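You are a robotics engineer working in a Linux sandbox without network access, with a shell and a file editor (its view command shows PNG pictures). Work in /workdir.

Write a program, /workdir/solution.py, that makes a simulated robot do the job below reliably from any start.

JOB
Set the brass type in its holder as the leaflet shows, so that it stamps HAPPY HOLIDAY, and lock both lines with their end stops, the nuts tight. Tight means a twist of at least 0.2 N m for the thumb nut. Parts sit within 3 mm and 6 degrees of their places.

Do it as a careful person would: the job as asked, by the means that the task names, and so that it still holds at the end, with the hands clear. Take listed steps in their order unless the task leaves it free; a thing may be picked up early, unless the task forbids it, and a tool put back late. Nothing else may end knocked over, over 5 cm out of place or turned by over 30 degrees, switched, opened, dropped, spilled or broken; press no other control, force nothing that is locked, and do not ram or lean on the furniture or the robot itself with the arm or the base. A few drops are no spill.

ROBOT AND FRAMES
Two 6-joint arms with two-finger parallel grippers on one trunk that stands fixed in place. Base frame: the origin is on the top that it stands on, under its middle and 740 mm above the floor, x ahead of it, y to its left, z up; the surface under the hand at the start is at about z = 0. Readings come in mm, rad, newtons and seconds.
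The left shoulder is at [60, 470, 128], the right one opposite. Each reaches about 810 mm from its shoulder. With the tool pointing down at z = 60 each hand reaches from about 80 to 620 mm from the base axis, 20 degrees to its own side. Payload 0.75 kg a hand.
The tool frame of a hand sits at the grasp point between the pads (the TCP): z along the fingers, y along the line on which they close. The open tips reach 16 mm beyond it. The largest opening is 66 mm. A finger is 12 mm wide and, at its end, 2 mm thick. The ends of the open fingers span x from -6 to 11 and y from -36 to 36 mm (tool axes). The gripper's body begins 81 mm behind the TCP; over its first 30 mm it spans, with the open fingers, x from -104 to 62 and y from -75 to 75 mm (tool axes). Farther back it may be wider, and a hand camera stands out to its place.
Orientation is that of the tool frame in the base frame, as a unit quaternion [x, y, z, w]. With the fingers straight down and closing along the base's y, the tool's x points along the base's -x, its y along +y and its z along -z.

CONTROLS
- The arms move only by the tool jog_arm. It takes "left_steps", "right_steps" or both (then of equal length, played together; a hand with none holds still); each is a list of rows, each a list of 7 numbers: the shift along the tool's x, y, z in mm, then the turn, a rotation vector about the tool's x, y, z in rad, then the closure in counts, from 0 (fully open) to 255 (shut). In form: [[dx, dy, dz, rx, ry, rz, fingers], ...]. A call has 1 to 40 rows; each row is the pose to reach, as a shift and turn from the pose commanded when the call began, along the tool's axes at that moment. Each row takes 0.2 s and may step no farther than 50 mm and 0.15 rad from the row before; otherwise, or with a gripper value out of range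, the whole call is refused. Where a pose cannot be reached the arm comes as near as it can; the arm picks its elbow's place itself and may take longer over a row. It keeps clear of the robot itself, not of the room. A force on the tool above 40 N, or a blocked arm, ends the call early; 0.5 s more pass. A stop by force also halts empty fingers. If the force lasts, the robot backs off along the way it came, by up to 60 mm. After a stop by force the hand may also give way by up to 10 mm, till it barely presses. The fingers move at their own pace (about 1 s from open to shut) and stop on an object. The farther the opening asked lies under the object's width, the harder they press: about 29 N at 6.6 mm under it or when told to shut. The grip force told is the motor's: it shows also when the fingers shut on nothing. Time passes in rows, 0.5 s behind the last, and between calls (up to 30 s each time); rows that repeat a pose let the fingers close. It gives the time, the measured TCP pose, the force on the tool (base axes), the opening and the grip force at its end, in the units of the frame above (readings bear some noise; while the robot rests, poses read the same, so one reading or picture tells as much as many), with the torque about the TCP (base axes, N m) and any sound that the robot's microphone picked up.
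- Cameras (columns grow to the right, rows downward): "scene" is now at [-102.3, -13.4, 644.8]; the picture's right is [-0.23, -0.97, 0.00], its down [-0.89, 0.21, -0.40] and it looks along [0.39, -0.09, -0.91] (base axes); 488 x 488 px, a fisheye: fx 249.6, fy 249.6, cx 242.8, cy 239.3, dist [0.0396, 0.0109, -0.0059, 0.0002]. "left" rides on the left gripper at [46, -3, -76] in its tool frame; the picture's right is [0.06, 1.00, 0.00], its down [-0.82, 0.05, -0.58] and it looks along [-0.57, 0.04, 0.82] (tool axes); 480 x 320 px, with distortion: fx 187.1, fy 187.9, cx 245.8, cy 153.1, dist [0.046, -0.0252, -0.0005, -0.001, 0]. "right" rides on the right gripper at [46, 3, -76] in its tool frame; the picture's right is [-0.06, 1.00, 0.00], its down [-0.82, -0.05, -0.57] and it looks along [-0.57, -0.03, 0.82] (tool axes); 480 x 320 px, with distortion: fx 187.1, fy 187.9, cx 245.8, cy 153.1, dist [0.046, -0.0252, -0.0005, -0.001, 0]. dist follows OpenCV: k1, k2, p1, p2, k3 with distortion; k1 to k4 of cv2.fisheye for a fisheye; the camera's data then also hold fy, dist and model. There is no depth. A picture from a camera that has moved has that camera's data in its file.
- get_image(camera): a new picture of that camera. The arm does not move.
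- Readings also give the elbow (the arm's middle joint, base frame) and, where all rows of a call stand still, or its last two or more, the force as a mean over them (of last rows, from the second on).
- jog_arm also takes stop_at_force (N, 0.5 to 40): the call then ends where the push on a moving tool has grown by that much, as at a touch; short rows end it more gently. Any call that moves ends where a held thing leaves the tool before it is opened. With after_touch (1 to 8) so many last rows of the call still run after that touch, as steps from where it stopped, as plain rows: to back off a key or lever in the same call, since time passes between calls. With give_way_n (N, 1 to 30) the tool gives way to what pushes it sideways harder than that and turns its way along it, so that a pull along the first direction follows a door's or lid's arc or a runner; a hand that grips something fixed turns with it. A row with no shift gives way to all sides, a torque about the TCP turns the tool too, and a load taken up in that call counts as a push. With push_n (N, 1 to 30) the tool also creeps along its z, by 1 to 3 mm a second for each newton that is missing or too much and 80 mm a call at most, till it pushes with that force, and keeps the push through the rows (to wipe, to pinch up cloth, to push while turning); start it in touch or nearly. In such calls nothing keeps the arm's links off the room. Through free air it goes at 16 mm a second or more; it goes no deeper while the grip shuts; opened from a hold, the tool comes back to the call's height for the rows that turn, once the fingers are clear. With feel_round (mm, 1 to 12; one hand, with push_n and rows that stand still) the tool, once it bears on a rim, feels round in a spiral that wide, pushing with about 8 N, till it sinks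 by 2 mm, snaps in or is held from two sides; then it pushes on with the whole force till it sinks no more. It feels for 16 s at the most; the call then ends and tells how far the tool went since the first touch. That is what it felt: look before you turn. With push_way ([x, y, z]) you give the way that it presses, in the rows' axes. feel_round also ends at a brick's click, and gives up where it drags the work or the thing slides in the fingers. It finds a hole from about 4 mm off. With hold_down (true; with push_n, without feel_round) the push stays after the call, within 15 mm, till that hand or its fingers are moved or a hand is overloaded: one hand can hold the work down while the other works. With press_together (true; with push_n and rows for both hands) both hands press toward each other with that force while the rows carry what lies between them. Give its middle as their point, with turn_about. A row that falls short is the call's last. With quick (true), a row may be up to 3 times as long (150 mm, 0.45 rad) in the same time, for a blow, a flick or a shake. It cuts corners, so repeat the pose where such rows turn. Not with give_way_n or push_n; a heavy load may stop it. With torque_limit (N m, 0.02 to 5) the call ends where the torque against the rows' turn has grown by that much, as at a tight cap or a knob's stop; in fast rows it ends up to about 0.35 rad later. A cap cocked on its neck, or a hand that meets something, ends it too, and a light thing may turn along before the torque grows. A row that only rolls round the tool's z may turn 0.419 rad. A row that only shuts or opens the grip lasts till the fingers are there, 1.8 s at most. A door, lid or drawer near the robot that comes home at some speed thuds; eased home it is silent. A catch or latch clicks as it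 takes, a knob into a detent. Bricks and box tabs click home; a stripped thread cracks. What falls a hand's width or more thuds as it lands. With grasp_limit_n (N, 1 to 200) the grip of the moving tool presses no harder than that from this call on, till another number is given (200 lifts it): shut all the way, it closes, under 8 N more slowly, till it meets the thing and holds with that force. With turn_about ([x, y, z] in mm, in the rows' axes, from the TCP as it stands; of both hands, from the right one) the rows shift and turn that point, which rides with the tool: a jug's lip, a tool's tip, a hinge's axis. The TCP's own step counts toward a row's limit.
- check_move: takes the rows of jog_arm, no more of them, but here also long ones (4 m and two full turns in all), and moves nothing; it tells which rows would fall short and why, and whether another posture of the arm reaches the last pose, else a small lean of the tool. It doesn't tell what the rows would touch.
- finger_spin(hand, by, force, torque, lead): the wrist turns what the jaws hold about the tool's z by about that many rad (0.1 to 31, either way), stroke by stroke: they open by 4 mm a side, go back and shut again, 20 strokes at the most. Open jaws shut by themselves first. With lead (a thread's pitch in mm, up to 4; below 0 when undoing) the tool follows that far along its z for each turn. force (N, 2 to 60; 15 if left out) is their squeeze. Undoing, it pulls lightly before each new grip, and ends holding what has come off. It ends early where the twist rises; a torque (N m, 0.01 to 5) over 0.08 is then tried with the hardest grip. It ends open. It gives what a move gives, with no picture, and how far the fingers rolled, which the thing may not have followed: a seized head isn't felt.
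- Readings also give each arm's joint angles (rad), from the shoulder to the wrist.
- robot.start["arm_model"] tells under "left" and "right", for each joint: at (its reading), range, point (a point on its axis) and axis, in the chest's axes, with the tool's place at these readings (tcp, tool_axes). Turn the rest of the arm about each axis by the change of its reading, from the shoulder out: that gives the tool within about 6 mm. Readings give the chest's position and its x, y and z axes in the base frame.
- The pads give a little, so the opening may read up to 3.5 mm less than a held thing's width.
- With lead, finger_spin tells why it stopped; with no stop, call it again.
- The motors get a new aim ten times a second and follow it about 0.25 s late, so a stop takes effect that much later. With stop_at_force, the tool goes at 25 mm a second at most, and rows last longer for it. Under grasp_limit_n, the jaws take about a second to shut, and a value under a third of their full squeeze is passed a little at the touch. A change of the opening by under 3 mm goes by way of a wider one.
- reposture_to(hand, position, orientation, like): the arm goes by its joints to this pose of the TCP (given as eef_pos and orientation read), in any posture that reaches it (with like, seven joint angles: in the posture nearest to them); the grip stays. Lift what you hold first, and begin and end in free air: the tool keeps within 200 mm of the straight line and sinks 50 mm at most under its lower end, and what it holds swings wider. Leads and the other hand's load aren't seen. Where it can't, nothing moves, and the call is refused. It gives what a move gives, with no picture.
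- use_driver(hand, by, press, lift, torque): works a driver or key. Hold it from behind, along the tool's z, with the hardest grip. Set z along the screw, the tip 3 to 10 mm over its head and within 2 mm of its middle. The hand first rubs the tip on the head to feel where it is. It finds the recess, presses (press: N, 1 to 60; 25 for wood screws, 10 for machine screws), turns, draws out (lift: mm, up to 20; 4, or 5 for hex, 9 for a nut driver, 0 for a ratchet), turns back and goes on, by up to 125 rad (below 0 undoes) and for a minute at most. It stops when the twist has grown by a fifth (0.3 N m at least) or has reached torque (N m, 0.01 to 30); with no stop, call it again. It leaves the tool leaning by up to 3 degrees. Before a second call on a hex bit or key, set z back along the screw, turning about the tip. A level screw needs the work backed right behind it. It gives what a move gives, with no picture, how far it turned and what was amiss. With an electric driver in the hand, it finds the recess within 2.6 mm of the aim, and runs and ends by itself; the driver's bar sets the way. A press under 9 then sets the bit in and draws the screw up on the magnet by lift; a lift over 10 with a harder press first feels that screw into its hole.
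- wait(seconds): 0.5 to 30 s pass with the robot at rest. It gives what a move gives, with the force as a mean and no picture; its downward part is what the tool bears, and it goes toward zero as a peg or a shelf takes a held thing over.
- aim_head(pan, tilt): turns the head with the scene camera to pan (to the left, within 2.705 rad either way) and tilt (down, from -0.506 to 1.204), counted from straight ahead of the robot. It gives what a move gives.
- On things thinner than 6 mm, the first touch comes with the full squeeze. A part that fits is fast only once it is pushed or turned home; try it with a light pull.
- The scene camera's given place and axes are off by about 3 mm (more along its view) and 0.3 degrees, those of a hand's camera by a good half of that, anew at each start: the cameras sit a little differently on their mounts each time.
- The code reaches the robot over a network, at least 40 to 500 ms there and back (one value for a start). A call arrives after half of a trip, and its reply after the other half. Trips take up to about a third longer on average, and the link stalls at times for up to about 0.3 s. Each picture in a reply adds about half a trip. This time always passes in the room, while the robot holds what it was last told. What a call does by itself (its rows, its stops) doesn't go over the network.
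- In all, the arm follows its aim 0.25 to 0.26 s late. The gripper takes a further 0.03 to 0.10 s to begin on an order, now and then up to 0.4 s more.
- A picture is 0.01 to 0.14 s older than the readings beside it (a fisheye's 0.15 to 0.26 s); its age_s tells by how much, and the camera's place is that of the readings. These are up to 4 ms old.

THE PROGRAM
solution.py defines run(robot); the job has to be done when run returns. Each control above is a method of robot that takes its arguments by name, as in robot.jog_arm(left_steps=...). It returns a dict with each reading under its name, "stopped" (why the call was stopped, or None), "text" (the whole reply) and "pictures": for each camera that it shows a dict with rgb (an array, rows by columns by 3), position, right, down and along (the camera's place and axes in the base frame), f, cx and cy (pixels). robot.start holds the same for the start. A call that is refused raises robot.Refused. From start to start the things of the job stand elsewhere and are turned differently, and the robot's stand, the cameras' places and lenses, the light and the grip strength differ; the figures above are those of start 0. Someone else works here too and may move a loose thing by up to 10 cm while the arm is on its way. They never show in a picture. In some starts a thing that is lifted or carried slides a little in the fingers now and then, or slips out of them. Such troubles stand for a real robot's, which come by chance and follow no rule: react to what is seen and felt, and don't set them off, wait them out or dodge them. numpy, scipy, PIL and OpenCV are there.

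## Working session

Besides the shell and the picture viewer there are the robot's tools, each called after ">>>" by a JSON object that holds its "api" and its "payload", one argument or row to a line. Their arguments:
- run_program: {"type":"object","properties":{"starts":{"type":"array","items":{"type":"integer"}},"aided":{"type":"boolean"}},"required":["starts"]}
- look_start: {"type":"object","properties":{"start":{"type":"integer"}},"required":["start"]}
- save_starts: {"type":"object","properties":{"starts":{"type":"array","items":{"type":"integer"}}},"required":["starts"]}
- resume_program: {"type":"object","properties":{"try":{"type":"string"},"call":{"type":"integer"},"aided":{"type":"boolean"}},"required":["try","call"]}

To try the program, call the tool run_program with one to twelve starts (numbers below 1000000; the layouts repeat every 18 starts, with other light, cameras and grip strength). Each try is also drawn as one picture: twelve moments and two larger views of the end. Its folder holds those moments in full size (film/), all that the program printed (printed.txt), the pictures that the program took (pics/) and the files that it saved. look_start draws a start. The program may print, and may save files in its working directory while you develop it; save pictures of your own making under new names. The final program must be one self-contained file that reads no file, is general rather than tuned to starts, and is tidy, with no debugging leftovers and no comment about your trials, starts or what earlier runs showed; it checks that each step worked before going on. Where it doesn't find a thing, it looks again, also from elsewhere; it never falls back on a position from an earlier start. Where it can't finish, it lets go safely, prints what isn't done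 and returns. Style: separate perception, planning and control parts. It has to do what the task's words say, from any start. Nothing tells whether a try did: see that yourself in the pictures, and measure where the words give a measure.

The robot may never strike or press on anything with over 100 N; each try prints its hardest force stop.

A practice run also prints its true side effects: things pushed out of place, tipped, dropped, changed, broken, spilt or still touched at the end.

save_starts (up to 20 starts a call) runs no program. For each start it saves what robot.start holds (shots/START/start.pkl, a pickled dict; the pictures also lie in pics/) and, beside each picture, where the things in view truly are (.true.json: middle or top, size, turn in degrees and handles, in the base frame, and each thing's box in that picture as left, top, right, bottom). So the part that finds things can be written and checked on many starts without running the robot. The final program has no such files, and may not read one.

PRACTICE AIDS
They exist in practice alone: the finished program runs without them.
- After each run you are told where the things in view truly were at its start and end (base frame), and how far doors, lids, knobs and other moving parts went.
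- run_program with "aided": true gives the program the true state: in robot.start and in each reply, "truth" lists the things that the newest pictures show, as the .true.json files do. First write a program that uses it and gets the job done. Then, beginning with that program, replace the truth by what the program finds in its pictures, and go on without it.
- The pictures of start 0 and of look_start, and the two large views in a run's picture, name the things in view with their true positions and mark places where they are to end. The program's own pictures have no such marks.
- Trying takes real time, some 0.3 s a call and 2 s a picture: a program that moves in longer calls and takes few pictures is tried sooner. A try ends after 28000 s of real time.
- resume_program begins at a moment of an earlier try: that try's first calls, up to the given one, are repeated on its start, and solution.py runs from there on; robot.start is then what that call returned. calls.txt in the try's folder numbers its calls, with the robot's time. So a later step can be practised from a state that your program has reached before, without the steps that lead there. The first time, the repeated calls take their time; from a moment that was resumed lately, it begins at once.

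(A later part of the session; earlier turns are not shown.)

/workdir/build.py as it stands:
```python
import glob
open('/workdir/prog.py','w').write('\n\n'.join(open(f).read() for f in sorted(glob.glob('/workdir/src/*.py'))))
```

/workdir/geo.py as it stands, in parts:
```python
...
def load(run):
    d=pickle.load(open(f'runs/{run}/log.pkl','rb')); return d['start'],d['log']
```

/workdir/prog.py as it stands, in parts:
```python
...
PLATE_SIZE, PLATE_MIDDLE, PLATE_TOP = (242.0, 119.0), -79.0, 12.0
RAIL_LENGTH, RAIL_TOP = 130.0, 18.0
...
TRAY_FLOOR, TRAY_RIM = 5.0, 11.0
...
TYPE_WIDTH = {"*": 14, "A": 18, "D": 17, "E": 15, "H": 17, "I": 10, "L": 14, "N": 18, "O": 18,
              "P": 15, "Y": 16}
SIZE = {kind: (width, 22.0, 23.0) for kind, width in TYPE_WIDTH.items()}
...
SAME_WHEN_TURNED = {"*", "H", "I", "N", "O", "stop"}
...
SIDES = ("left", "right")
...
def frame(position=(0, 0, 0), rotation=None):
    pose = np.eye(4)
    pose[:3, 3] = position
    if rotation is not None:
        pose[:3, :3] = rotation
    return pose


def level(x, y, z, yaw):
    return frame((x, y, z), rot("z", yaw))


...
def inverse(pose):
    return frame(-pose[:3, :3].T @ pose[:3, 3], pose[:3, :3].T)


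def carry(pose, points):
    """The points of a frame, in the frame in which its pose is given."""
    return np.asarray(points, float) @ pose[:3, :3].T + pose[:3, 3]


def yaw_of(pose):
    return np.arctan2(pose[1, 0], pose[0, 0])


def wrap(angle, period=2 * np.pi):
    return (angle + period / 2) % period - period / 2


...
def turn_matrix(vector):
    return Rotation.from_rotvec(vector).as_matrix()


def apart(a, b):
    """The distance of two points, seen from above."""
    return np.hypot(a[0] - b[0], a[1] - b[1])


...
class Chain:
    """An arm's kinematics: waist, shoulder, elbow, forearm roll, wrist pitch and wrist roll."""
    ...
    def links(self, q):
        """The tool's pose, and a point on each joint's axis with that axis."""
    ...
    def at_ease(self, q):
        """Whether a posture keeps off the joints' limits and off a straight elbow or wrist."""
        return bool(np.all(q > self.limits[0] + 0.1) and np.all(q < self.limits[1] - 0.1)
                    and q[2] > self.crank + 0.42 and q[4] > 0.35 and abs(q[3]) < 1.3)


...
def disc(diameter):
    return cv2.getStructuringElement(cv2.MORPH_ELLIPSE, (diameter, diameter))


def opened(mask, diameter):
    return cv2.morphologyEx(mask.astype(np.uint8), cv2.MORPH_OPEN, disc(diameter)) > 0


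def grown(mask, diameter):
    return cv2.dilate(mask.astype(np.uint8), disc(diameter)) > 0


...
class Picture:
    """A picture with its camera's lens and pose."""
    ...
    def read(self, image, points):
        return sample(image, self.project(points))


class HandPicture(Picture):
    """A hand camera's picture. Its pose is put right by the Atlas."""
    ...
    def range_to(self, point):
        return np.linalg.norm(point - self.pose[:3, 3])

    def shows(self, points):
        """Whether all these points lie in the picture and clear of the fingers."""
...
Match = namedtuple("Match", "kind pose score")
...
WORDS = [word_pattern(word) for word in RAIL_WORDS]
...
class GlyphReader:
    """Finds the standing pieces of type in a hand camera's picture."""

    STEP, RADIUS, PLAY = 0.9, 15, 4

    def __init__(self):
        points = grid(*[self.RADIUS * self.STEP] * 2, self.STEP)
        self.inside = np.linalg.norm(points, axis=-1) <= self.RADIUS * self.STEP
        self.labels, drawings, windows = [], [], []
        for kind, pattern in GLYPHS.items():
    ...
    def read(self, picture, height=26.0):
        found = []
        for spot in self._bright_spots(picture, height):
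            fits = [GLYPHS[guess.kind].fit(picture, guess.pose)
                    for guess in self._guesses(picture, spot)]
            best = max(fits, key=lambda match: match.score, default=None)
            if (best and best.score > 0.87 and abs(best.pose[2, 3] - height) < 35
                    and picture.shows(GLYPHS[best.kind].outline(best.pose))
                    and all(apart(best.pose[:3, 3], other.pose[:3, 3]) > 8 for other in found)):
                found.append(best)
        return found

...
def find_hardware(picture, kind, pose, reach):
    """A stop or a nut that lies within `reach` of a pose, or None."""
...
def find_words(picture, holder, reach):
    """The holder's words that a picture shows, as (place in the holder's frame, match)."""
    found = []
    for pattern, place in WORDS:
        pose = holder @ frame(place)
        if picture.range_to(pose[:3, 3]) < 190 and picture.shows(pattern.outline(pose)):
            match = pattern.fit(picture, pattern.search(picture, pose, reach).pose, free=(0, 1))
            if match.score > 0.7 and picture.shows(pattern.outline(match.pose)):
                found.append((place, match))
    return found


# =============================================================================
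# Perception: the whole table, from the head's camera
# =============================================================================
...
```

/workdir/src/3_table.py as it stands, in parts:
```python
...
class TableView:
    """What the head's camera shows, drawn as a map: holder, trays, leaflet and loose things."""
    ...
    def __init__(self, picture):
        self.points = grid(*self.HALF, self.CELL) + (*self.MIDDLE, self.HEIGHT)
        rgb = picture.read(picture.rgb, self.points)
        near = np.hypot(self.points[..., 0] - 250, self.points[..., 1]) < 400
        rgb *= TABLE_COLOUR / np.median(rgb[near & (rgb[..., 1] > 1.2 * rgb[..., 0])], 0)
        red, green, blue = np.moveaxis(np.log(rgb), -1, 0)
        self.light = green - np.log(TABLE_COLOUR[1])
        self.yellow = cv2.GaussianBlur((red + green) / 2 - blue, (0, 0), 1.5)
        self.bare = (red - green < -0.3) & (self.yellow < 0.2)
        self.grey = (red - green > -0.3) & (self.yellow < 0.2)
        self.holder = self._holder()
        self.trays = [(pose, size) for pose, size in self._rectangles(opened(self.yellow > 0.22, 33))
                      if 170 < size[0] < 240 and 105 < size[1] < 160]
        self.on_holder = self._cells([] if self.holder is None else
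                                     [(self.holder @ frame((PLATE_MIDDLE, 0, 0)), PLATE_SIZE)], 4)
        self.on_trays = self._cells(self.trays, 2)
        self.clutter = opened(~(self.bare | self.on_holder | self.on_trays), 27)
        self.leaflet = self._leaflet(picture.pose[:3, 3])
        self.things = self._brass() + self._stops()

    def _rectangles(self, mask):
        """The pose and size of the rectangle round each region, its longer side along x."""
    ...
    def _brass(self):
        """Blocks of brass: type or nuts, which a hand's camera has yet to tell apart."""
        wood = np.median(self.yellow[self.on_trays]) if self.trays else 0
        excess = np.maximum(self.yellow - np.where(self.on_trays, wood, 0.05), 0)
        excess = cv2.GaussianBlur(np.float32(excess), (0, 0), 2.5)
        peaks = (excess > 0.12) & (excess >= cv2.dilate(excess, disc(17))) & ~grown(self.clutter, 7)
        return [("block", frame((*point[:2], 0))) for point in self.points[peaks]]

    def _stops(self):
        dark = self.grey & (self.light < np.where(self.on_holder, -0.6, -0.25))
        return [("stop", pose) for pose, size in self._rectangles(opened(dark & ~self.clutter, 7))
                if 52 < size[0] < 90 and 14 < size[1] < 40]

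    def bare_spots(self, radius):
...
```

View /workdir/v/a.png

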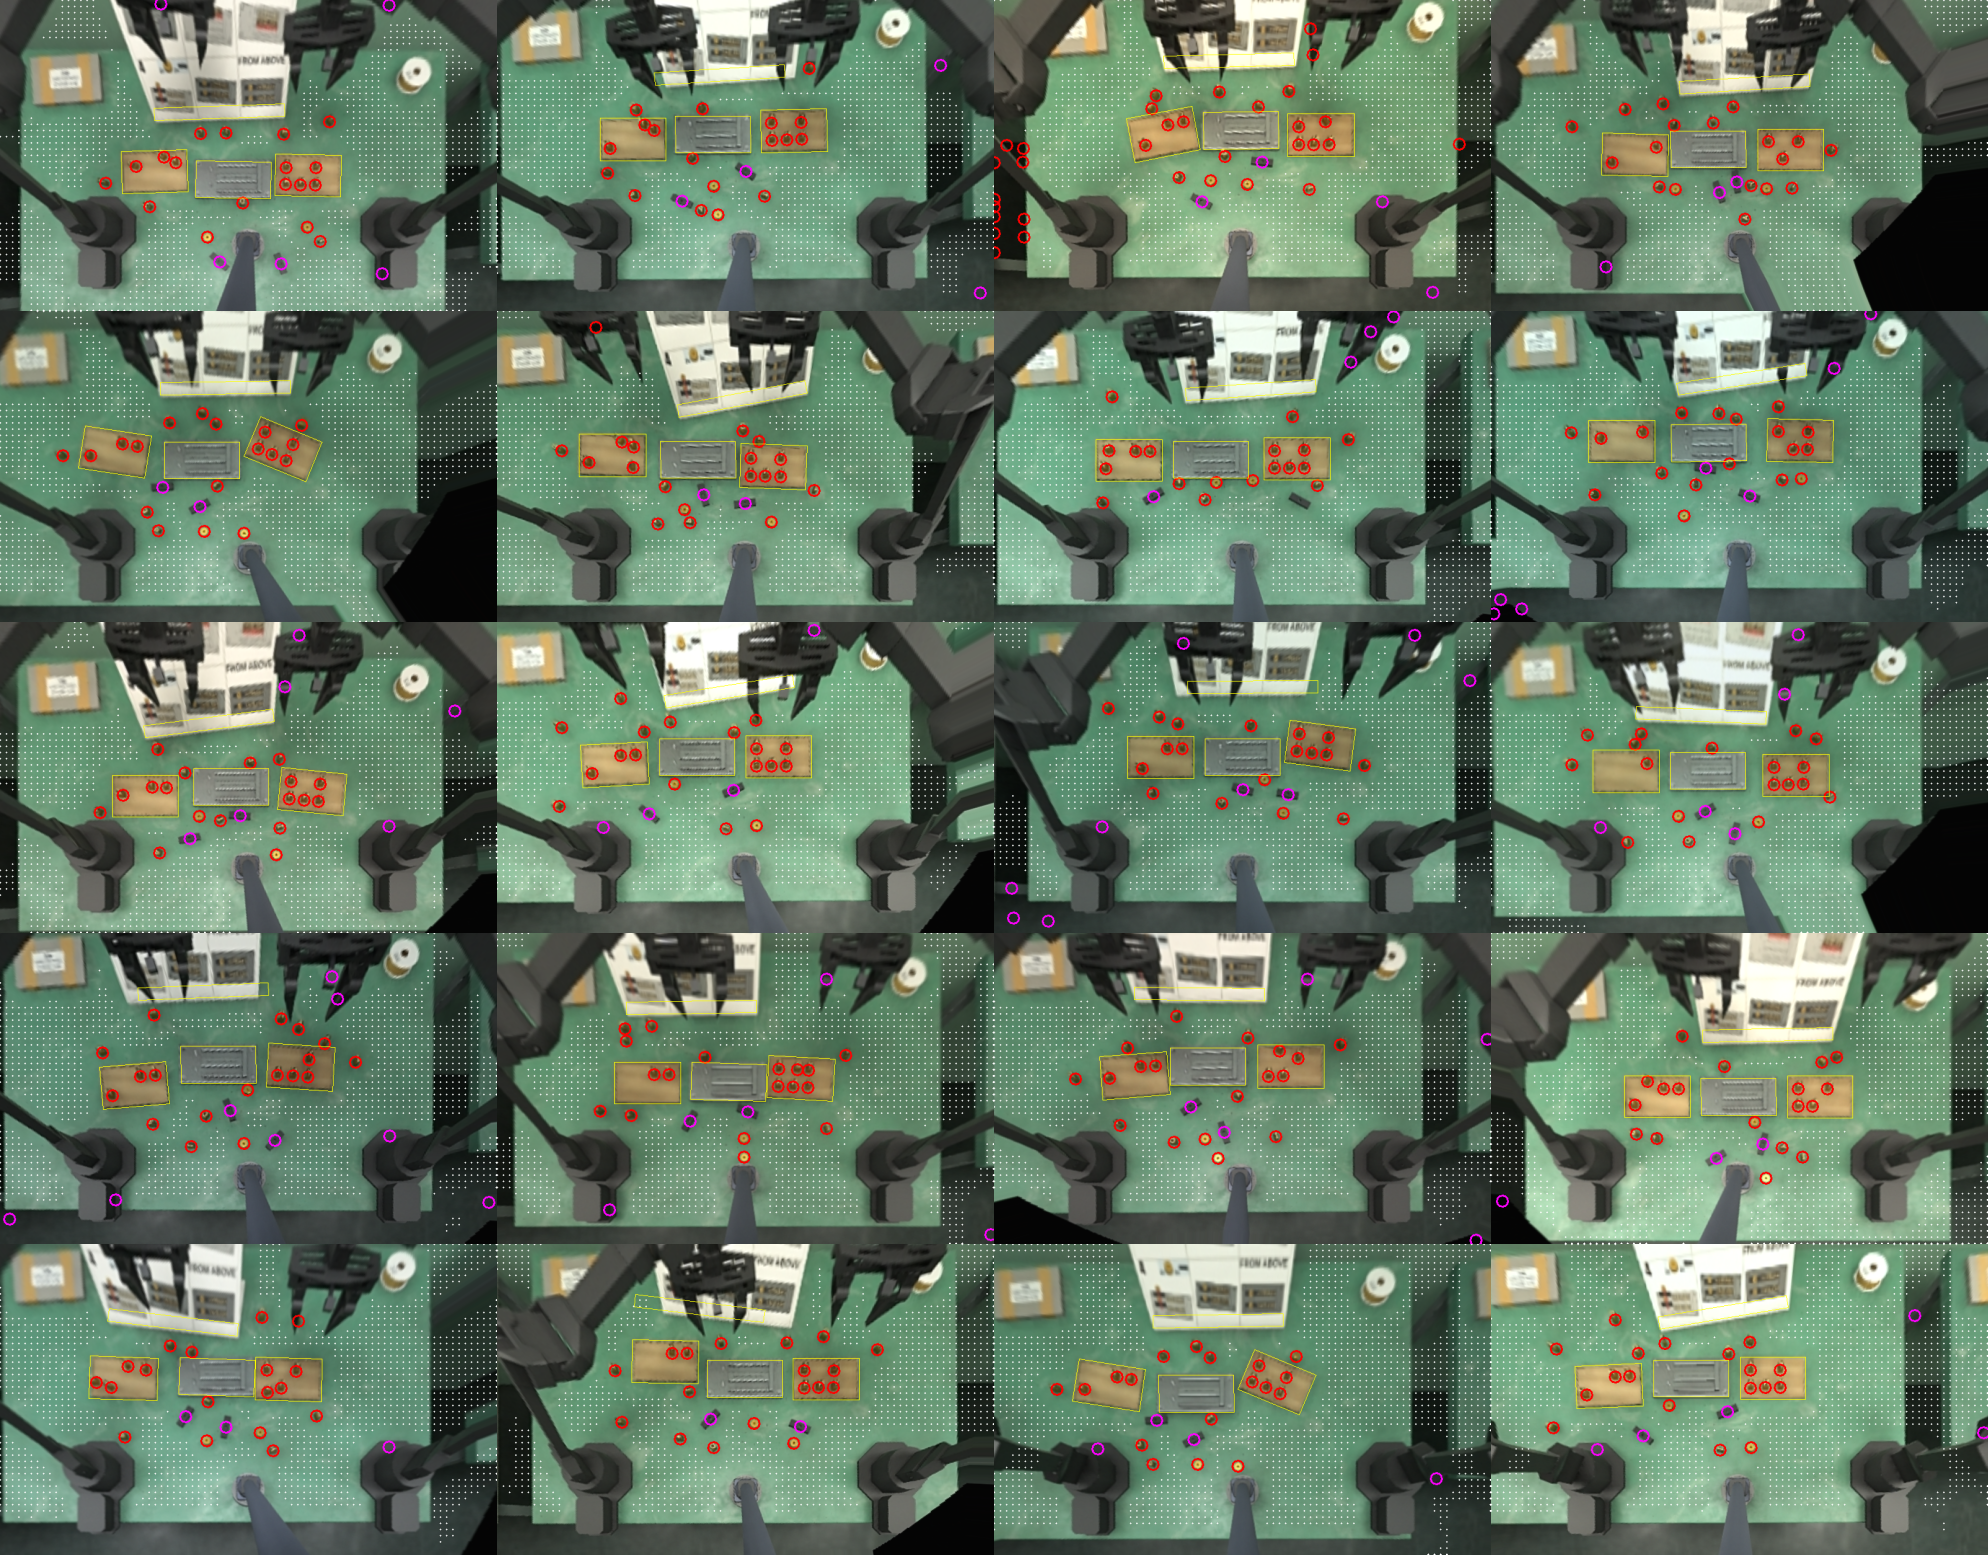

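```bash
cd /workdir && python3 - <<'E'
s=open('src/3_table.py').read()
s=s.replace('''        self.things = self._brass() + self._stops()
''','''        ground = cv2.blur(np.float32(self.bare | self.on_holder | self.on_trays), (41, 41))
        self.on_table = (ground > 0.45) & ~grown(self.clutter, 7)
        self.things = self._brass() + self._stops()
''')
s=s.replace("disc(17))) & ~grown(self.clutter, 7)","disc(17))) & self.on_table")
s=s.replace('''        dark = self.grey & (self.light < np.where(self.on_holder, -0.6, -0.25))
        return [("stop", pose) for pose, size in self._rectangles(opened(dark & ~self.clutter, 7))
                if 52 < size[0] < 90 and 14 < size[1] < 40]
''','''        found = []
        for limit in (-0.55, -0.4, -0.25):
            dark = self.grey & (self.light < np.where(self.on_holder, -0.6, limit))
            for pose, size in self._rectangles(opened(dark & self.on_table, 7)):
                if (56 < size[0] < 90 and 14 < size[1] < 40
                        and all(apart(pose[:3, 3], other[:3, 3]) > 20 for other in found)):
                    found.append(pose)
        return [("stop", pose) for pose in found]
''')
open('src/3_table.py','w').write(s)
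s=open('src/1_common.py').read()
s=s.replace("self.crank + 0.42","self.crank + 0.33")
open('src/1_common.py','w').write(s)
s=open('src/2_pictures.py').read()
s=s.replace('''                found.append((place, match))
    return found
''','''                found.append((place, match))
    shifts = np.array([match.pose[:3, 3] - carry(holder, place) for place, match in found])
    agreeing = [word for word, shift in zip(found, shifts)
                if np.sum(np.linalg.norm(shifts - shift, axis=1) < 2.0) > 1]
    return found if reach < 4 else agreeing
''')
open('src/2_pictures.py','w').write(s)
E
cat > src/4_atlas.py <<'E'
# =============================================================================
# Perception: where everything is, and where the arms truly are
# =============================================================================

@dataclass(eq=False)
class Part:
    """A thing that rests level: x, y, the height of its top, and its yaw."""
    kind: str
    state: np.ndarray
    size: tuple = None
    posture: str = "standing"
    prior: np.ndarray = None
    doubt: np.ndarray = None

    def __post_init__(self):
        self.state = np.array(self.state, float)
        self.size = self.size or SIZE.get(self.kind)

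    @classmethod
    def at(cls, kind, pose, **more):
        return cls(kind, [*pose[:3, 3], yaw_of(pose)], **more)

    @property
    def pose(self):
        return level(*self.state)


Sighting = namedtuple("Sighting", "side joints mark place seen weights")


class Atlas:
    """Fits the things' poses and the arms' reading errors to all that the hands' cameras saw.

    An arm's errors are the offsets of its six joints and the shift and turn of its camera.
    """

    ERROR_DOUBT = np.r_[np.radians([1, 1, 1, 3, 3, 3]), [1.3] * 3, np.radians([0.2] * 3)]

    def __init__(self, chains):
        self.chains = chains
        self.errors = {side: np.zeros(12) for side in SIDES}
        self.reader = GlyphReader()
        self.table = self.holder = None
        self.hints = []
        self.parts = []
        self.seated = []
        self.marks = []
        self.sightings = []
        self.covariance = np.diag(np.tile(self.ERROR_DOUBT, 2) ** 2)

    def offsets(self, side):
        return self.errors[side][:6]

    def take_table(self, table):
        """Takes in a view from the head: forgets parts that are gone, and notes unknown things."""
        self.table = table
        if self.holder is None:
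            self.holder = Part.at("holder", table.holder)
            self._add_mark(self.holder, (6, 6, 0.1, 0.03))
        self.parts = [part for part in self.parts if part.kind != "block" and any(
            apart(part.state, pose[:3, 3]) < 22 for _, pose in table.things)]
        self.hints = [Part(kind, [*pose[:2, 3], self.ground(pose[:3, 3])[0] + SIZE[kind][2],
                                  yaw_of(pose)])
                      for kind, pose in table.things if not self.is_seated(pose[:3, 3])]

    def is_seated(self, point):
        return any(np.all(np.abs(carry(inverse(part.pose), point)[:2])
                          < np.divide(part.size[:2], 2) + 10) for part in self.seated)

    def unexplained(self):
        """The things in the head's view for which no part is known."""
        hints, parts = list(self.hints), list(self.parts)
        for hint, part in sorted(itertools.product(hints, parts),
                                 key=lambda pair: apart(pair[0].state, pair[1].state)):
            if hint in hints and part in parts and apart(hint.state, part.state) < 24:
                hints.remove(hint)
                parts.remove(part)
        return hints

    def forget(self, part):
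        self.parts = [other for other in self.parts if other is not part]

    def ground(self, point):
        """The height of what lies under a point, and its doubt."""
        def depth(pose, size):
            return np.min(np.divide(size, 2) - np.abs(carry(inverse(pose), point[:3])[:2]))
        if depth(self.holder.pose @ frame((PLATE_MIDDLE, 0, 0)), PLATE_SIZE) > 0:
            return (PLATE_TOP + RAIL_TOP) / 2, 5.0
        inside = max((depth(*tray) for tray in self.table.trays), default=-np.inf)
        if -12 < inside < 18:
            return TRAY_FLOOR / 2, 3.0
        return TRAY_FLOOR * (inside > 0), 0.3

    def camera_pose(self, side, joints):
        errors, chain = self.errors[side], self.chains[side]
        return (chain.pose(joints + errors[:6]) @ frame(errors[6:9]) @ chain.mount
                @ frame(rotation=turn_matrix(errors[9:])))

    def correct(self, picture):
        picture.pose = self.camera_pose(picture.side, picture.joints)

    def absorb(self, picture):
        """Takes in a hand camera's picture, and returns the loose parts that it shows."""
        self.correct(picture)
        glyphs = [match for match in self.reader.read(picture)
                  if not self.is_seated(match.pose[:3, 3])]
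        seen = self._enter(picture, glyphs)
        hardware = []
        for thing in self.parts + self.unexplained():
            kind = {"block": "nut"}.get(thing.kind, thing.kind)
            pose = level(*thing.state[:2], self.ground(thing.state)[0] + SIZE[kind][2],
                         thing.state[3])
            if (kind in ("nut", "stop") and picture.range_to(pose[:3, 3]) < 200
                    and picture.shows(pose[None, :3, 3])):
                match = find_hardware(picture, kind, pose, 15)
                if match and not self.is_seated(match.pose[:3, 3]) and all(
                        apart(match.pose[:3, 3], other.pose[:3, 3]) > 15
                        for other in hardware + glyphs):
                    hardware.append(match)
        seen += self._enter(picture, hardware)
        self._enter_words(picture)
        return seen

    def _enter(self, picture, matches):
        """Ties each match to the part that it fits, or to a new part."""
        seen, matches = [], [(match, self._sighting(picture, match)) for match in matches]
        for match, sighting in sorted(matches, key=lambda pair: sum(
                part.kind == pair[0].kind for part in self.parts)):
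            known = [(self._surprise(sighting._replace(mark=part)), index, part)
                     for index, part in enumerate(self.parts)
                     if part.kind == match.kind and part in self.marks and part not in seen]
            if known and min(known)[0] < 5.0:
                part = min(known)[2]
            else:
                part = Part.at(match.kind, self.camera_pose(picture.side, picture.joints)
                               @ sighting.seen)
                self.parts = [other for other in self.parts
                              if other in seen or apart(other.state, part.state) > 16] + [part]
                self._add_mark(part, (100, 100, 3, 1))
            self.sightings.append(sighting._replace(mark=part))
            seen.append(part)
            if known and self._spread(sighting._replace(mark=part)) > 3:
                self._solve()
        if matches:
            self._solve()
            self.correct(picture)
        return seen

    def _enter_words(self, picture):
        middle = np.array([-RAIL_LENGTH / 2, 0, RAIL_TOP])
        probe = self._sighting(picture, Match("holder", self.holder.pose @ frame(middle), 1))
        reach = np.clip(4 * self._spread(probe._replace(mark=self.holder, place=middle)), 2.5, 25)
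        words = find_words(picture, self.holder.pose, round(reach * 2) / 2)
        self.sightings += [self._sighting(picture, match)._replace(mark=self.holder, place=place)
                           for place, match in words]
        if words:
            self._solve()
            self.correct(picture)

    def words_seen(self, side):
        return sum(each.mark is self.holder and each.side == side for each in self.sightings)

    def _add_mark(self, part, doubt):
        part.prior, part.doubt = part.state.copy(), np.array(doubt, float)
        self.marks.append(part)
        self.covariance = np.pad(self.covariance, (0, 4))
        self.covariance[-4:, -4:] = np.diag(part.doubt ** 2)

    @staticmethod
    def _sighting(picture, match):
        """A match in the camera's frame, weighted across the ray, along it and in yaw."""
        seen = inverse(picture.pose) @ match.pose
        distance = np.linalg.norm(seen[:3, 3])
        ray = seen[:3, 3] / distance
        across = np.cross((0, 1, 0), ray)
        across /= np.linalg.norm(across)
        sideways = np.hypot(0.3 * distance / picture.focal[0], 0.15)
        is_type = match.kind in TYPE_WIDTH
        weights = np.zeros((4, 4))
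        weights[:3, :3] = [across / sideways, np.cross(ray, across) / sideways,
                           ray * is_type / (0.025 * distance)]
        weights[3, 3] = (is_type or match.kind == "stop") / np.radians(1.5)
        return Sighting(picture.side, picture.joints, None, np.zeros(3), seen, weights)

    def _linearised(self, sighting):
        """A sighting's weighted misfit, its slopes, and the unknowns that these belong to."""
        side, mark = sighting.side, sighting.mark
        tool, points, axes = self.chains[side].links(sighting.joints + self.offsets(side))
        camera = self.camera_pose(side, sighting.joints)
        place = carry(mark.pose, sighting.place)
        x, y, z = local = carry(inverse(camera), place)
        lever = place - mark.state[:3]
        to_camera = camera[:3, :3].T
        slopes = np.zeros((4, 16))
        slopes[:3, :6] = -to_camera @ np.cross(axes, place - points).T
        slopes[:3, 6:9] = -to_camera @ tool[:3, :3]
        slopes[:3, 9:12] = [[0, -z, y], [z, 0, -x], [-y, x, 0]]
        slopes[:3, 12:15] = to_camera
        slopes[:3, 15] = to_camera @ (-lever[1], lever[0], 0)
        slopes[3, :6], slopes[3, 9:12], slopes[3, 15] = -axes[:, 2], -camera[2, :3], 1
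        period = np.pi if mark.kind in SAME_WHEN_TURNED else 2 * np.pi
        misfit = np.r_[local - sighting.seen[:3, 3],
                       wrap(mark.state[3] - yaw_of(camera @ sighting.seen), period)]
        unknowns = np.r_[12 * SIDES.index(side) + np.arange(12),
                         24 + 4 * self.marks.index(mark) + np.arange(4)]
        return sighting.weights @ misfit, sighting.weights @ slopes, unknowns

    def _surprise(self, sighting):
        """How many standard deviations a sighting lies from what was expected."""
        misfit, slopes, unknowns = self._linearised(sighting)
        expected = slopes @ self.covariance[np.ix_(unknowns, unknowns)] @ slopes.T + 2 * np.eye(4)
        return np.sqrt(misfit @ np.linalg.solve(expected, misfit))

    def _spread(self, sighting):
        """How far from its expected place a mark may show, as a standard deviation."""
        _, slopes, unknowns = self._linearised(sighting)
        slopes = slopes[:2] / np.linalg.norm(sighting.weights[0])
        return np.sqrt(np.trace(slopes @ self.covariance[np.ix_(unknowns, unknowns)] @ slopes.T))

    def _solve(self):
        for part in self.parts:
            if part in self.marks:
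                height, part.doubt[2] = self.ground(part.state)
                part.prior[2] = height + part.size[2]
        doubt = np.concatenate([self.ERROR_DOUBT] * 2 + [mark.doubt for mark in self.marks])
        prior = np.concatenate([np.zeros(24)] + [mark.prior for mark in self.marks])
        for iteration in range(8):
            state = np.concatenate([*self.errors.values()] + [mark.state for mark in self.marks])
            normal, gradient = np.diag(doubt ** -2), (state - prior) / doubt ** 2
            for index, sighting in enumerate(self.sightings):
                misfit, slopes, unknowns = self._linearised(sighting)
                fresh = iteration == 0 and index >= len(self.sightings) - 12
                weight = 1.0 if fresh else 1 / (1 + misfit @ misfit / 16)
                normal[np.ix_(unknowns, unknowns)] += weight * slopes.T @ slopes
                gradient[unknowns] += weight * slopes.T @ misfit
            self.covariance = np.linalg.inv(normal)
            step = -self.covariance @ gradient
            state += step
            self.errors = dict(zip(SIDES, state[:24].reshape(2, 12)))
            for mark, values in zip(self.marks, state[24:].reshape(-1, 4)):
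                mark.state = values
            if np.abs(step[:24] / doubt[:24]).max() < 0.05 and np.abs(step[24:]).max() < 3:
                break
E
cat > t18.py <<'E'
import pickle,time,sys
from prog import *
np.set_printoptions(suppress=True,linewidth=170,precision=2)
d=pickle.load(open('runs/004_start0/log.pkl','rb')); st=d['start']; L=d['log']+pickle.load(open('runs/005_start0/log.pkl','rb'))['log']
chains={s:Chain(st,s) for s in SIDES}; A=Atlas(chains); A.take_table(TableView(Picture(st['pictures']['scene'])))
print(len(A.hints),A.holder.state)
for i,e in enumerate(e for e in L if e['kind']=='pic'):
    t=time.time(); p=HandPicture(e['pic'],e['side'],chains[e['side']],e['rep'][e['side']+'_opening']); w=A.words_seen(e['side']); seen=A.absorb(p)
    if i%int(sys.argv[1])==0: print(i,e['side'][0],e['tag'],'%.1fs'%(time.time()-t),[q.kind for q in seen],'words',A.words_seen(e['side'])-w,'parts',len(A.parts),len(A.marks),'unexpl',len(A.unexplained()),np.degrees(A.offsets(e['side'])),A.holder.state[:3])
for s in SIDES: print(np.degrees(A.errors[s][:6]),A.errors[s][6:9],np.degrees(A.errors[s][9:]))
for p in A.parts:
    T=min(st['truth'],key=lambda t:apart(t['centre'],p.state)); print(p.kind,T['name'][-6:],p.state[:2]-T['centre'][:2],'%.1f'%p.state[2],'%.1f'%wrap(np.degrees(p.state[3])-T['yaw'],180),sum(s.mark is p for s in A.sightings))
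for k in sorted(set(s.mark.kind for s in A.sightings)):
    R=np.array([A._linearised(s)[0] for s in A.sightings if s.mark.kind==k]); print(k,len(R),R.mean(0),R.std(0))
for pat,pl in WORDS:
    R=[]
    for s in A.sightings:
        if s.mark is A.holder and s.place[0]==pl[0]:
            c=A.camera_pose(s.side,s.joints); P=(c@s.seen)[:3,3]; P=c[:3,3]+(P-c[:3,3])*(18-c[2,3])/(P[2]-c[2,3]); R.append(carry(inverse(A.holder.pose),P)-pl)
    print(pl,len(R),np.mean(R,0),np.std(R,0))
print(A.holder.state,np.degrees(A.holder.state[3]))
E
python3 build.py && python3 t17.py | cut -c1-110 | head -20 && python3 t18.py 4
```

```text
0 0.6s {'block': 18, 'nut': 0, 'stop': 3} 2 maxerr 9 [] [220.6 -30.  -91. ] True
1 0.5s {'block': 18, 'nut': 0, 'stop': 4} 2 maxerr 11 [] [368.  26. -90.] True
2 0.4s {'block': 30, 'nut': 0, 'stop': 4} 2 maxerr 13 [] [382.1 -73.6 -89.2] True
3 0.5s {'block': 18, 'nut': 0, 'stop': 2} 2 maxerr 7 [] [320.  22. -90.] True
4 0.4s {'block': 18, 'nut': 0, 'stop': 2} 2 maxerr 4 [] [320.  71. -90.] True
5 0.4s {'block': 18, 'nut': 0, 'stop': 3} 2 maxerr 5 [] [322.  74. -90.] True
6 0.5s {'block': 18, 'nut': 0, 'stop': 5} 2 maxerr 6 [('d stop', [187.0, -188.0])] [322.  23. -90.] True
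7 0.5s {'block': 18, 'nut': 0, 'stop': 3} 2 maxerr 8 [] [377.4  20.  -89.3] True
8 0.5s {'block': 18, 'nut': 0, 'stop': 4} 2 maxerr 10 [] [270. -23. -90.] True
9 0.6s {'block': 18, 'nut': 0, 'stop': 5} 2 maxerr 11 [] [366.  77. -90.] True
10 0.7s {'block': 18, 'nut': 0, 'stop': 6} 2 maxerr 7 [] [366. -78. -90.] True
11 0.7s {'block': 18, 'nut': 0, 'stop': 5} 2 maxerr 6 [] [322.  23. -90.] True
12 0.5s {'block': 18, 'nut': 0, 'stop': 7} 2 maxerr 10 [] [377.  18. -90.] True
13 0.7s {'block': 18, 'nut': 0, 'stop': 3} 2 maxerr 8 [] [318.8 -25.3 -91.8] True
14 0.7s {'block': 18, 'nut': 0, 'stop': 4} 2 maxerr 13 [] [371.  33. -90.] True
15 0.5s {'block': 18, 'nut': 0, 'stop': 4} 2 maxerr 7 [] [273. -76. -90.] True
16 0.4s {'block': 18, 'nut': 0, 'stop': 3} 2 maxerr 6 [] [369.2  23.  -92. ] True
17 0.6s {'block': 18, 'nut': 0, 'stop': 2} 2 maxerr 9 [] [367. -76. -90.] True
4 0.5s {'block': 18, 'nut': 0, 'stop': 3} 2 maxerr 6 [] [319.  70. -90.] True
9 0.5s {'block': 18, 'nut': 0, 'stop': 5} 2 maxerr 9 [] [368.  77. -90.] True
21 [220.65 -30.04   0.    -1.59]
0 l 292,277 0.1s ['E', 'P', 'H'] words 0 parts 3 4 unexpl 18 [-0.01 -0.13 -0.1   1.69  2.93 -0.05] [220.65 -30.04   0.  ]
4 l 285,238 0.1s ['E', 'H', 'P'] words 0 parts 4 5 unexpl 17 [-0.02  0.29 -0.55  3.23  1.52  1.82] [220.65 -30.04   0.  ]
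8 l 259,367 0.1s ['P'] words 0 parts 4 5 unexpl 17 [-0.02  0.49 -0.72  3.15  1.6   1.96] [220.65 -30.04   0.  ]
12 l 132,325 0.5s ['H'] words 0 parts 5 6 unexpl 16 [-0.02  0.49 -0.71  3.13  1.56  2.03] [220.65 -30.04   0.  ]
16 l 30,132 0.3s ['nut'] words 0 parts 6 7 unexpl 15 [-0.01  0.33 -0.49  3.    1.51  2.03] [220.65 -30.04   0.  ]
20 l 143,19 0.3s ['D'] words 3 parts 7 8 unexpl 14 [-0.6   0.34 -0.45  2.95  1.5   2.03] [219.93 -24.9    0.  ]
24 l 360,155 0.4s ['L', 'E', 'P'] words 0 parts 9 10 unexpl 12 [-0.63  0.38 -0.51  2.9   1.59  2.09] [219.73 -24.86  -0.  ]
28 l 361,74 0.1s ['L', 'P'] words 0 parts 9 10 unexpl 12 [-0.64  0.38 -0.53  2.92  1.56  2.04] [219.82 -25.07   0.  ]
32 l holder 0.3s [] words 3 parts 9 10 unexpl 12 [-0.64  0.36 -0.5   2.92  1.54  2.04] [219.84 -25.01  -0.  ]
36 l holder 0.4s ['E', 'D'] words 1 parts 9 10 unexpl 12 [-0.62  0.36 -0.48  2.89  1.55  2.03] [219.77 -24.9    0.02]
40 l holder 0.1s ['L'] words 0 parts 9 10 unexpl 12 [-0.63  0.35 -0.46  2.92  1.57  2.02] [219.76 -24.72   0.03]
44 l holder 0.3s ['P'] words 0 parts 9 10 unexpl 12 [-0.63  0.35 -0.46  2.93  1.55  2.01] [219.8  -24.77   0.03]
48 l holder 0.4s [] words 2 parts 9 10 unexpl 12 [-0.63  0.37 -0.47  2.94  1.55  1.99] [219.8  -24.74   0.04]
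52 r 408,-264 0.6s ['*'] words 0 parts 10 11 unexpl 11 [ 0.   -0.19 -0.12 -0.83  0.08  0.19] [219.8  -24.75   0.04]
56 r 368,-116 0.7s ['O', '*'] words 0 parts 12 13 unexpl 10 [-0.    0.04 -0.31 -2.04 -0.09 -4.01] [219.8  -24.74   0.04]
60 r 263,-122 0.4s ['A'] words 0 parts 13 14 unexpl 9 [ 1.2   0.11 -0.26 -1.7  -0.14 -4.24] [216.82 -25.71   0.04]
64 r 262,-218 0.5s ['Y', 'O'] words 0 parts 15 16 unexpl 7 [ 1.07  0.07 -0.23 -1.56 -0.14 -4.26] [218.42 -25.29   0.05]
68 r 206,-169 0.7s ['N', 'O', 'A'] words 0 parts 16 18 unexpl 6 [ 1.05  0.14 -0.28 -1.53 -0.02 -4.3 ] [218.3  -25.33   0.05]
72 r 20,-237 1.0s ['I', 'nut'] words 0 parts 18 20 unexpl 4 [ 1.08  0.13 -0.26 -1.59  0.   -4.26] [218.1  -25.39   0.05]
76 l g130 0.5s [] words 0 parts 18 20 unexpl 4 [-0.83  0.35 -0.46  2.94  1.52  1.99] [218.09 -25.39   0.05]
80 l holder 0.3s ['P'] words 0 parts 18 20 unexpl 4 [-0.83  0.35 -0.46  2.93  1.52  1.99] [218.08 -25.39   0.05]
84 l holder 0.4s [] words 4 parts 18 20 unexpl 4 [-0.82  0.35 -0.44  2.92  1.5   1.99] [218.1  -25.39   0.07]
88 l holder 0.6s ['E', 'L', 'P'] words 3 parts 18 20 unexpl 4 [-0.84  0.35 -0.42  2.94  1.5   1.99] [217.95 -25.29   0.08]
92 l holder 0.4s ['L', 'P'] words 3 parts 18 20 unexpl 4 [-0.87  0.35 -0.43  2.94  1.5   1.99] [217.74 -25.38   0.09]
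96 l holder 0.3s ['D'] words 2 parts 18 20 unexpl 4 [-0.87  0.35 -0.44  2.94  1.52  1.99] [217.69 -25.37   0.1 ]
100 l holder 0.4s ['E', 'H'] words 0 parts 18 20 unexpl 4 [-0.87  0.35 -0.43  2.93  1.51  1.99] [217.69 -25.37   0.1 ]
[-0.87  0.35 -0.43  2.93  1.51  1.99] [-0.08  0.5  -0.9 ] [-0.13  0.18  0.12]
[ 1.2   0.29 -0.44 -1.55  0.12 -4.28] [-1.33  0.58  0.25] [ 0.    0.01 -0.03]
E tter h [-19.04 -40.18] 27.8 -44.1 17
P tter p [-2.9   2.43] 27.9 0.3 6
H tter h [-2.96  2.46] 27.8 0.7 10
P tter p [-2.76  1.77] 22.9 0.6 19
H tter h [-2.98  1.34] 23.0 0.0 4
nut d stop [75.57 39.47] 11.8 -48.0 3
D tter d [-2.35  2.31] 23.2 -1.0 7
A tter a [-1.55  0.58] 27.6 0.8 7
L tter l [-2.34  2.32] 22.9 0.4 16
* r type [-0.19  3.02] 23.0 1.2 4
* tter o [171.73  84.46] 22.9 -34.9 1
A tter a [-1.49  1.06] 27.9 0.6 8
N tter a [ -1.68 -47.53] 28.1 0.8 7
Y tter y [-0.65  1.22] 28.0 0.8 6
Y tter y [-0.89  0.5 ] 28.0 0.7 2
O tter o [-0.56  2.46] 23.1 -17.2 1
I tter i [-0.6  -1.99] 22.9 1.0 4
nut tter i [42.64 44.51] 12.0 -15.0 3
* 5 [ 0.1  -0.27 -1.36 -0.01] [0.66 0.46 0.88 0.13]
A 15 [ 0.07  0.12 -0.57  0.  ] [0.71 0.52 0.45 0.19]
D 7 [ 1.18 -0.17  0.09  0.15] [1.76 2.24 0.41 1.04]
E 17 [-0.06  0.09  0.21  0.  ] [0.37 0.4  0.36 0.32]
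H 14 [-0.02 -0.02 -0.17 -0.  ] [0.3  0.29 0.55 0.13]
I 4 [-0.23  0.32  0.13  0.  ] [0.33 0.66 0.08 0.09]
L 16 [-0.25  0.03  0.19 -0.03] [1.03 0.24 1.05 0.51]
N 7 [-0.05  0.07  0.2   0.  ] [0.71 0.49 0.19 0.07]
O 11 [ 0.2  -0.21  0.57 -0.37] [0.54 0.39 0.65 2.51]
P 25 [ 0.02  0.09  0.16 -0.  ] [0.46 0.24 0.48 0.26]
Y 8 [ 0.07 -0.02 -0.28  0.  ] [0.27 0.27 0.45 0.11]
holder 70 [-0.05 -0.08  0.    0.  ] [0.33 0.45 0.   0.  ]
nut 6 [-0.06  0.47  0.    0.  ] [0.63 0.47 0.   0.  ]
[-104.    0.   18.] 24 [ 0.04 -0.   -0.1 ] [0.16 0.14 0.  ]
[-84.57   0.    18.  ] 21 [-0.04  0.04 -0.1 ] [0.16 0.11 0.  ]
[-62.03   0.    18.  ] 18 [ 0.02 -0.05 -0.1 ] [0.16 0.12 0.  ]
[-33.6   0.   18. ] 7 [ 0.17  0.07 -0.1 ] [0.11 0.04 0.  ]
[217.69 -25.37   0.1   -1.57] -89.93749273677187
```

```bash
cd /workdir; ls; cat build.py; wc -l src/*
```

```text
__pycache__
build.py
cal.py
cal0.pkl
chain.py
det4.pkl
explore.py
geo.py
gl.py
kin.py
mont.py
pics
prog.py
runs
shots
solution.py
src
start0
t1.py
t10.py
t11.py
t12.py
t13.py
t14.py
t15.py
t16.py
t17.py
t18.py
t2.py
t3.py
t4.py
t5.py
t6.py
t7.py
t8.py
t9.py
text.npy
v
import glob
open('/workdir/prog.py','w').write('\n\n'.join(open(f).read() for f in sorted(glob.glob('/workdir/src/*.py'))))
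  166 src/1_common.py
  350 src/2_pictures.py
   95 src/3_table.py
  243 src/4_atlas.py
  854 total
```

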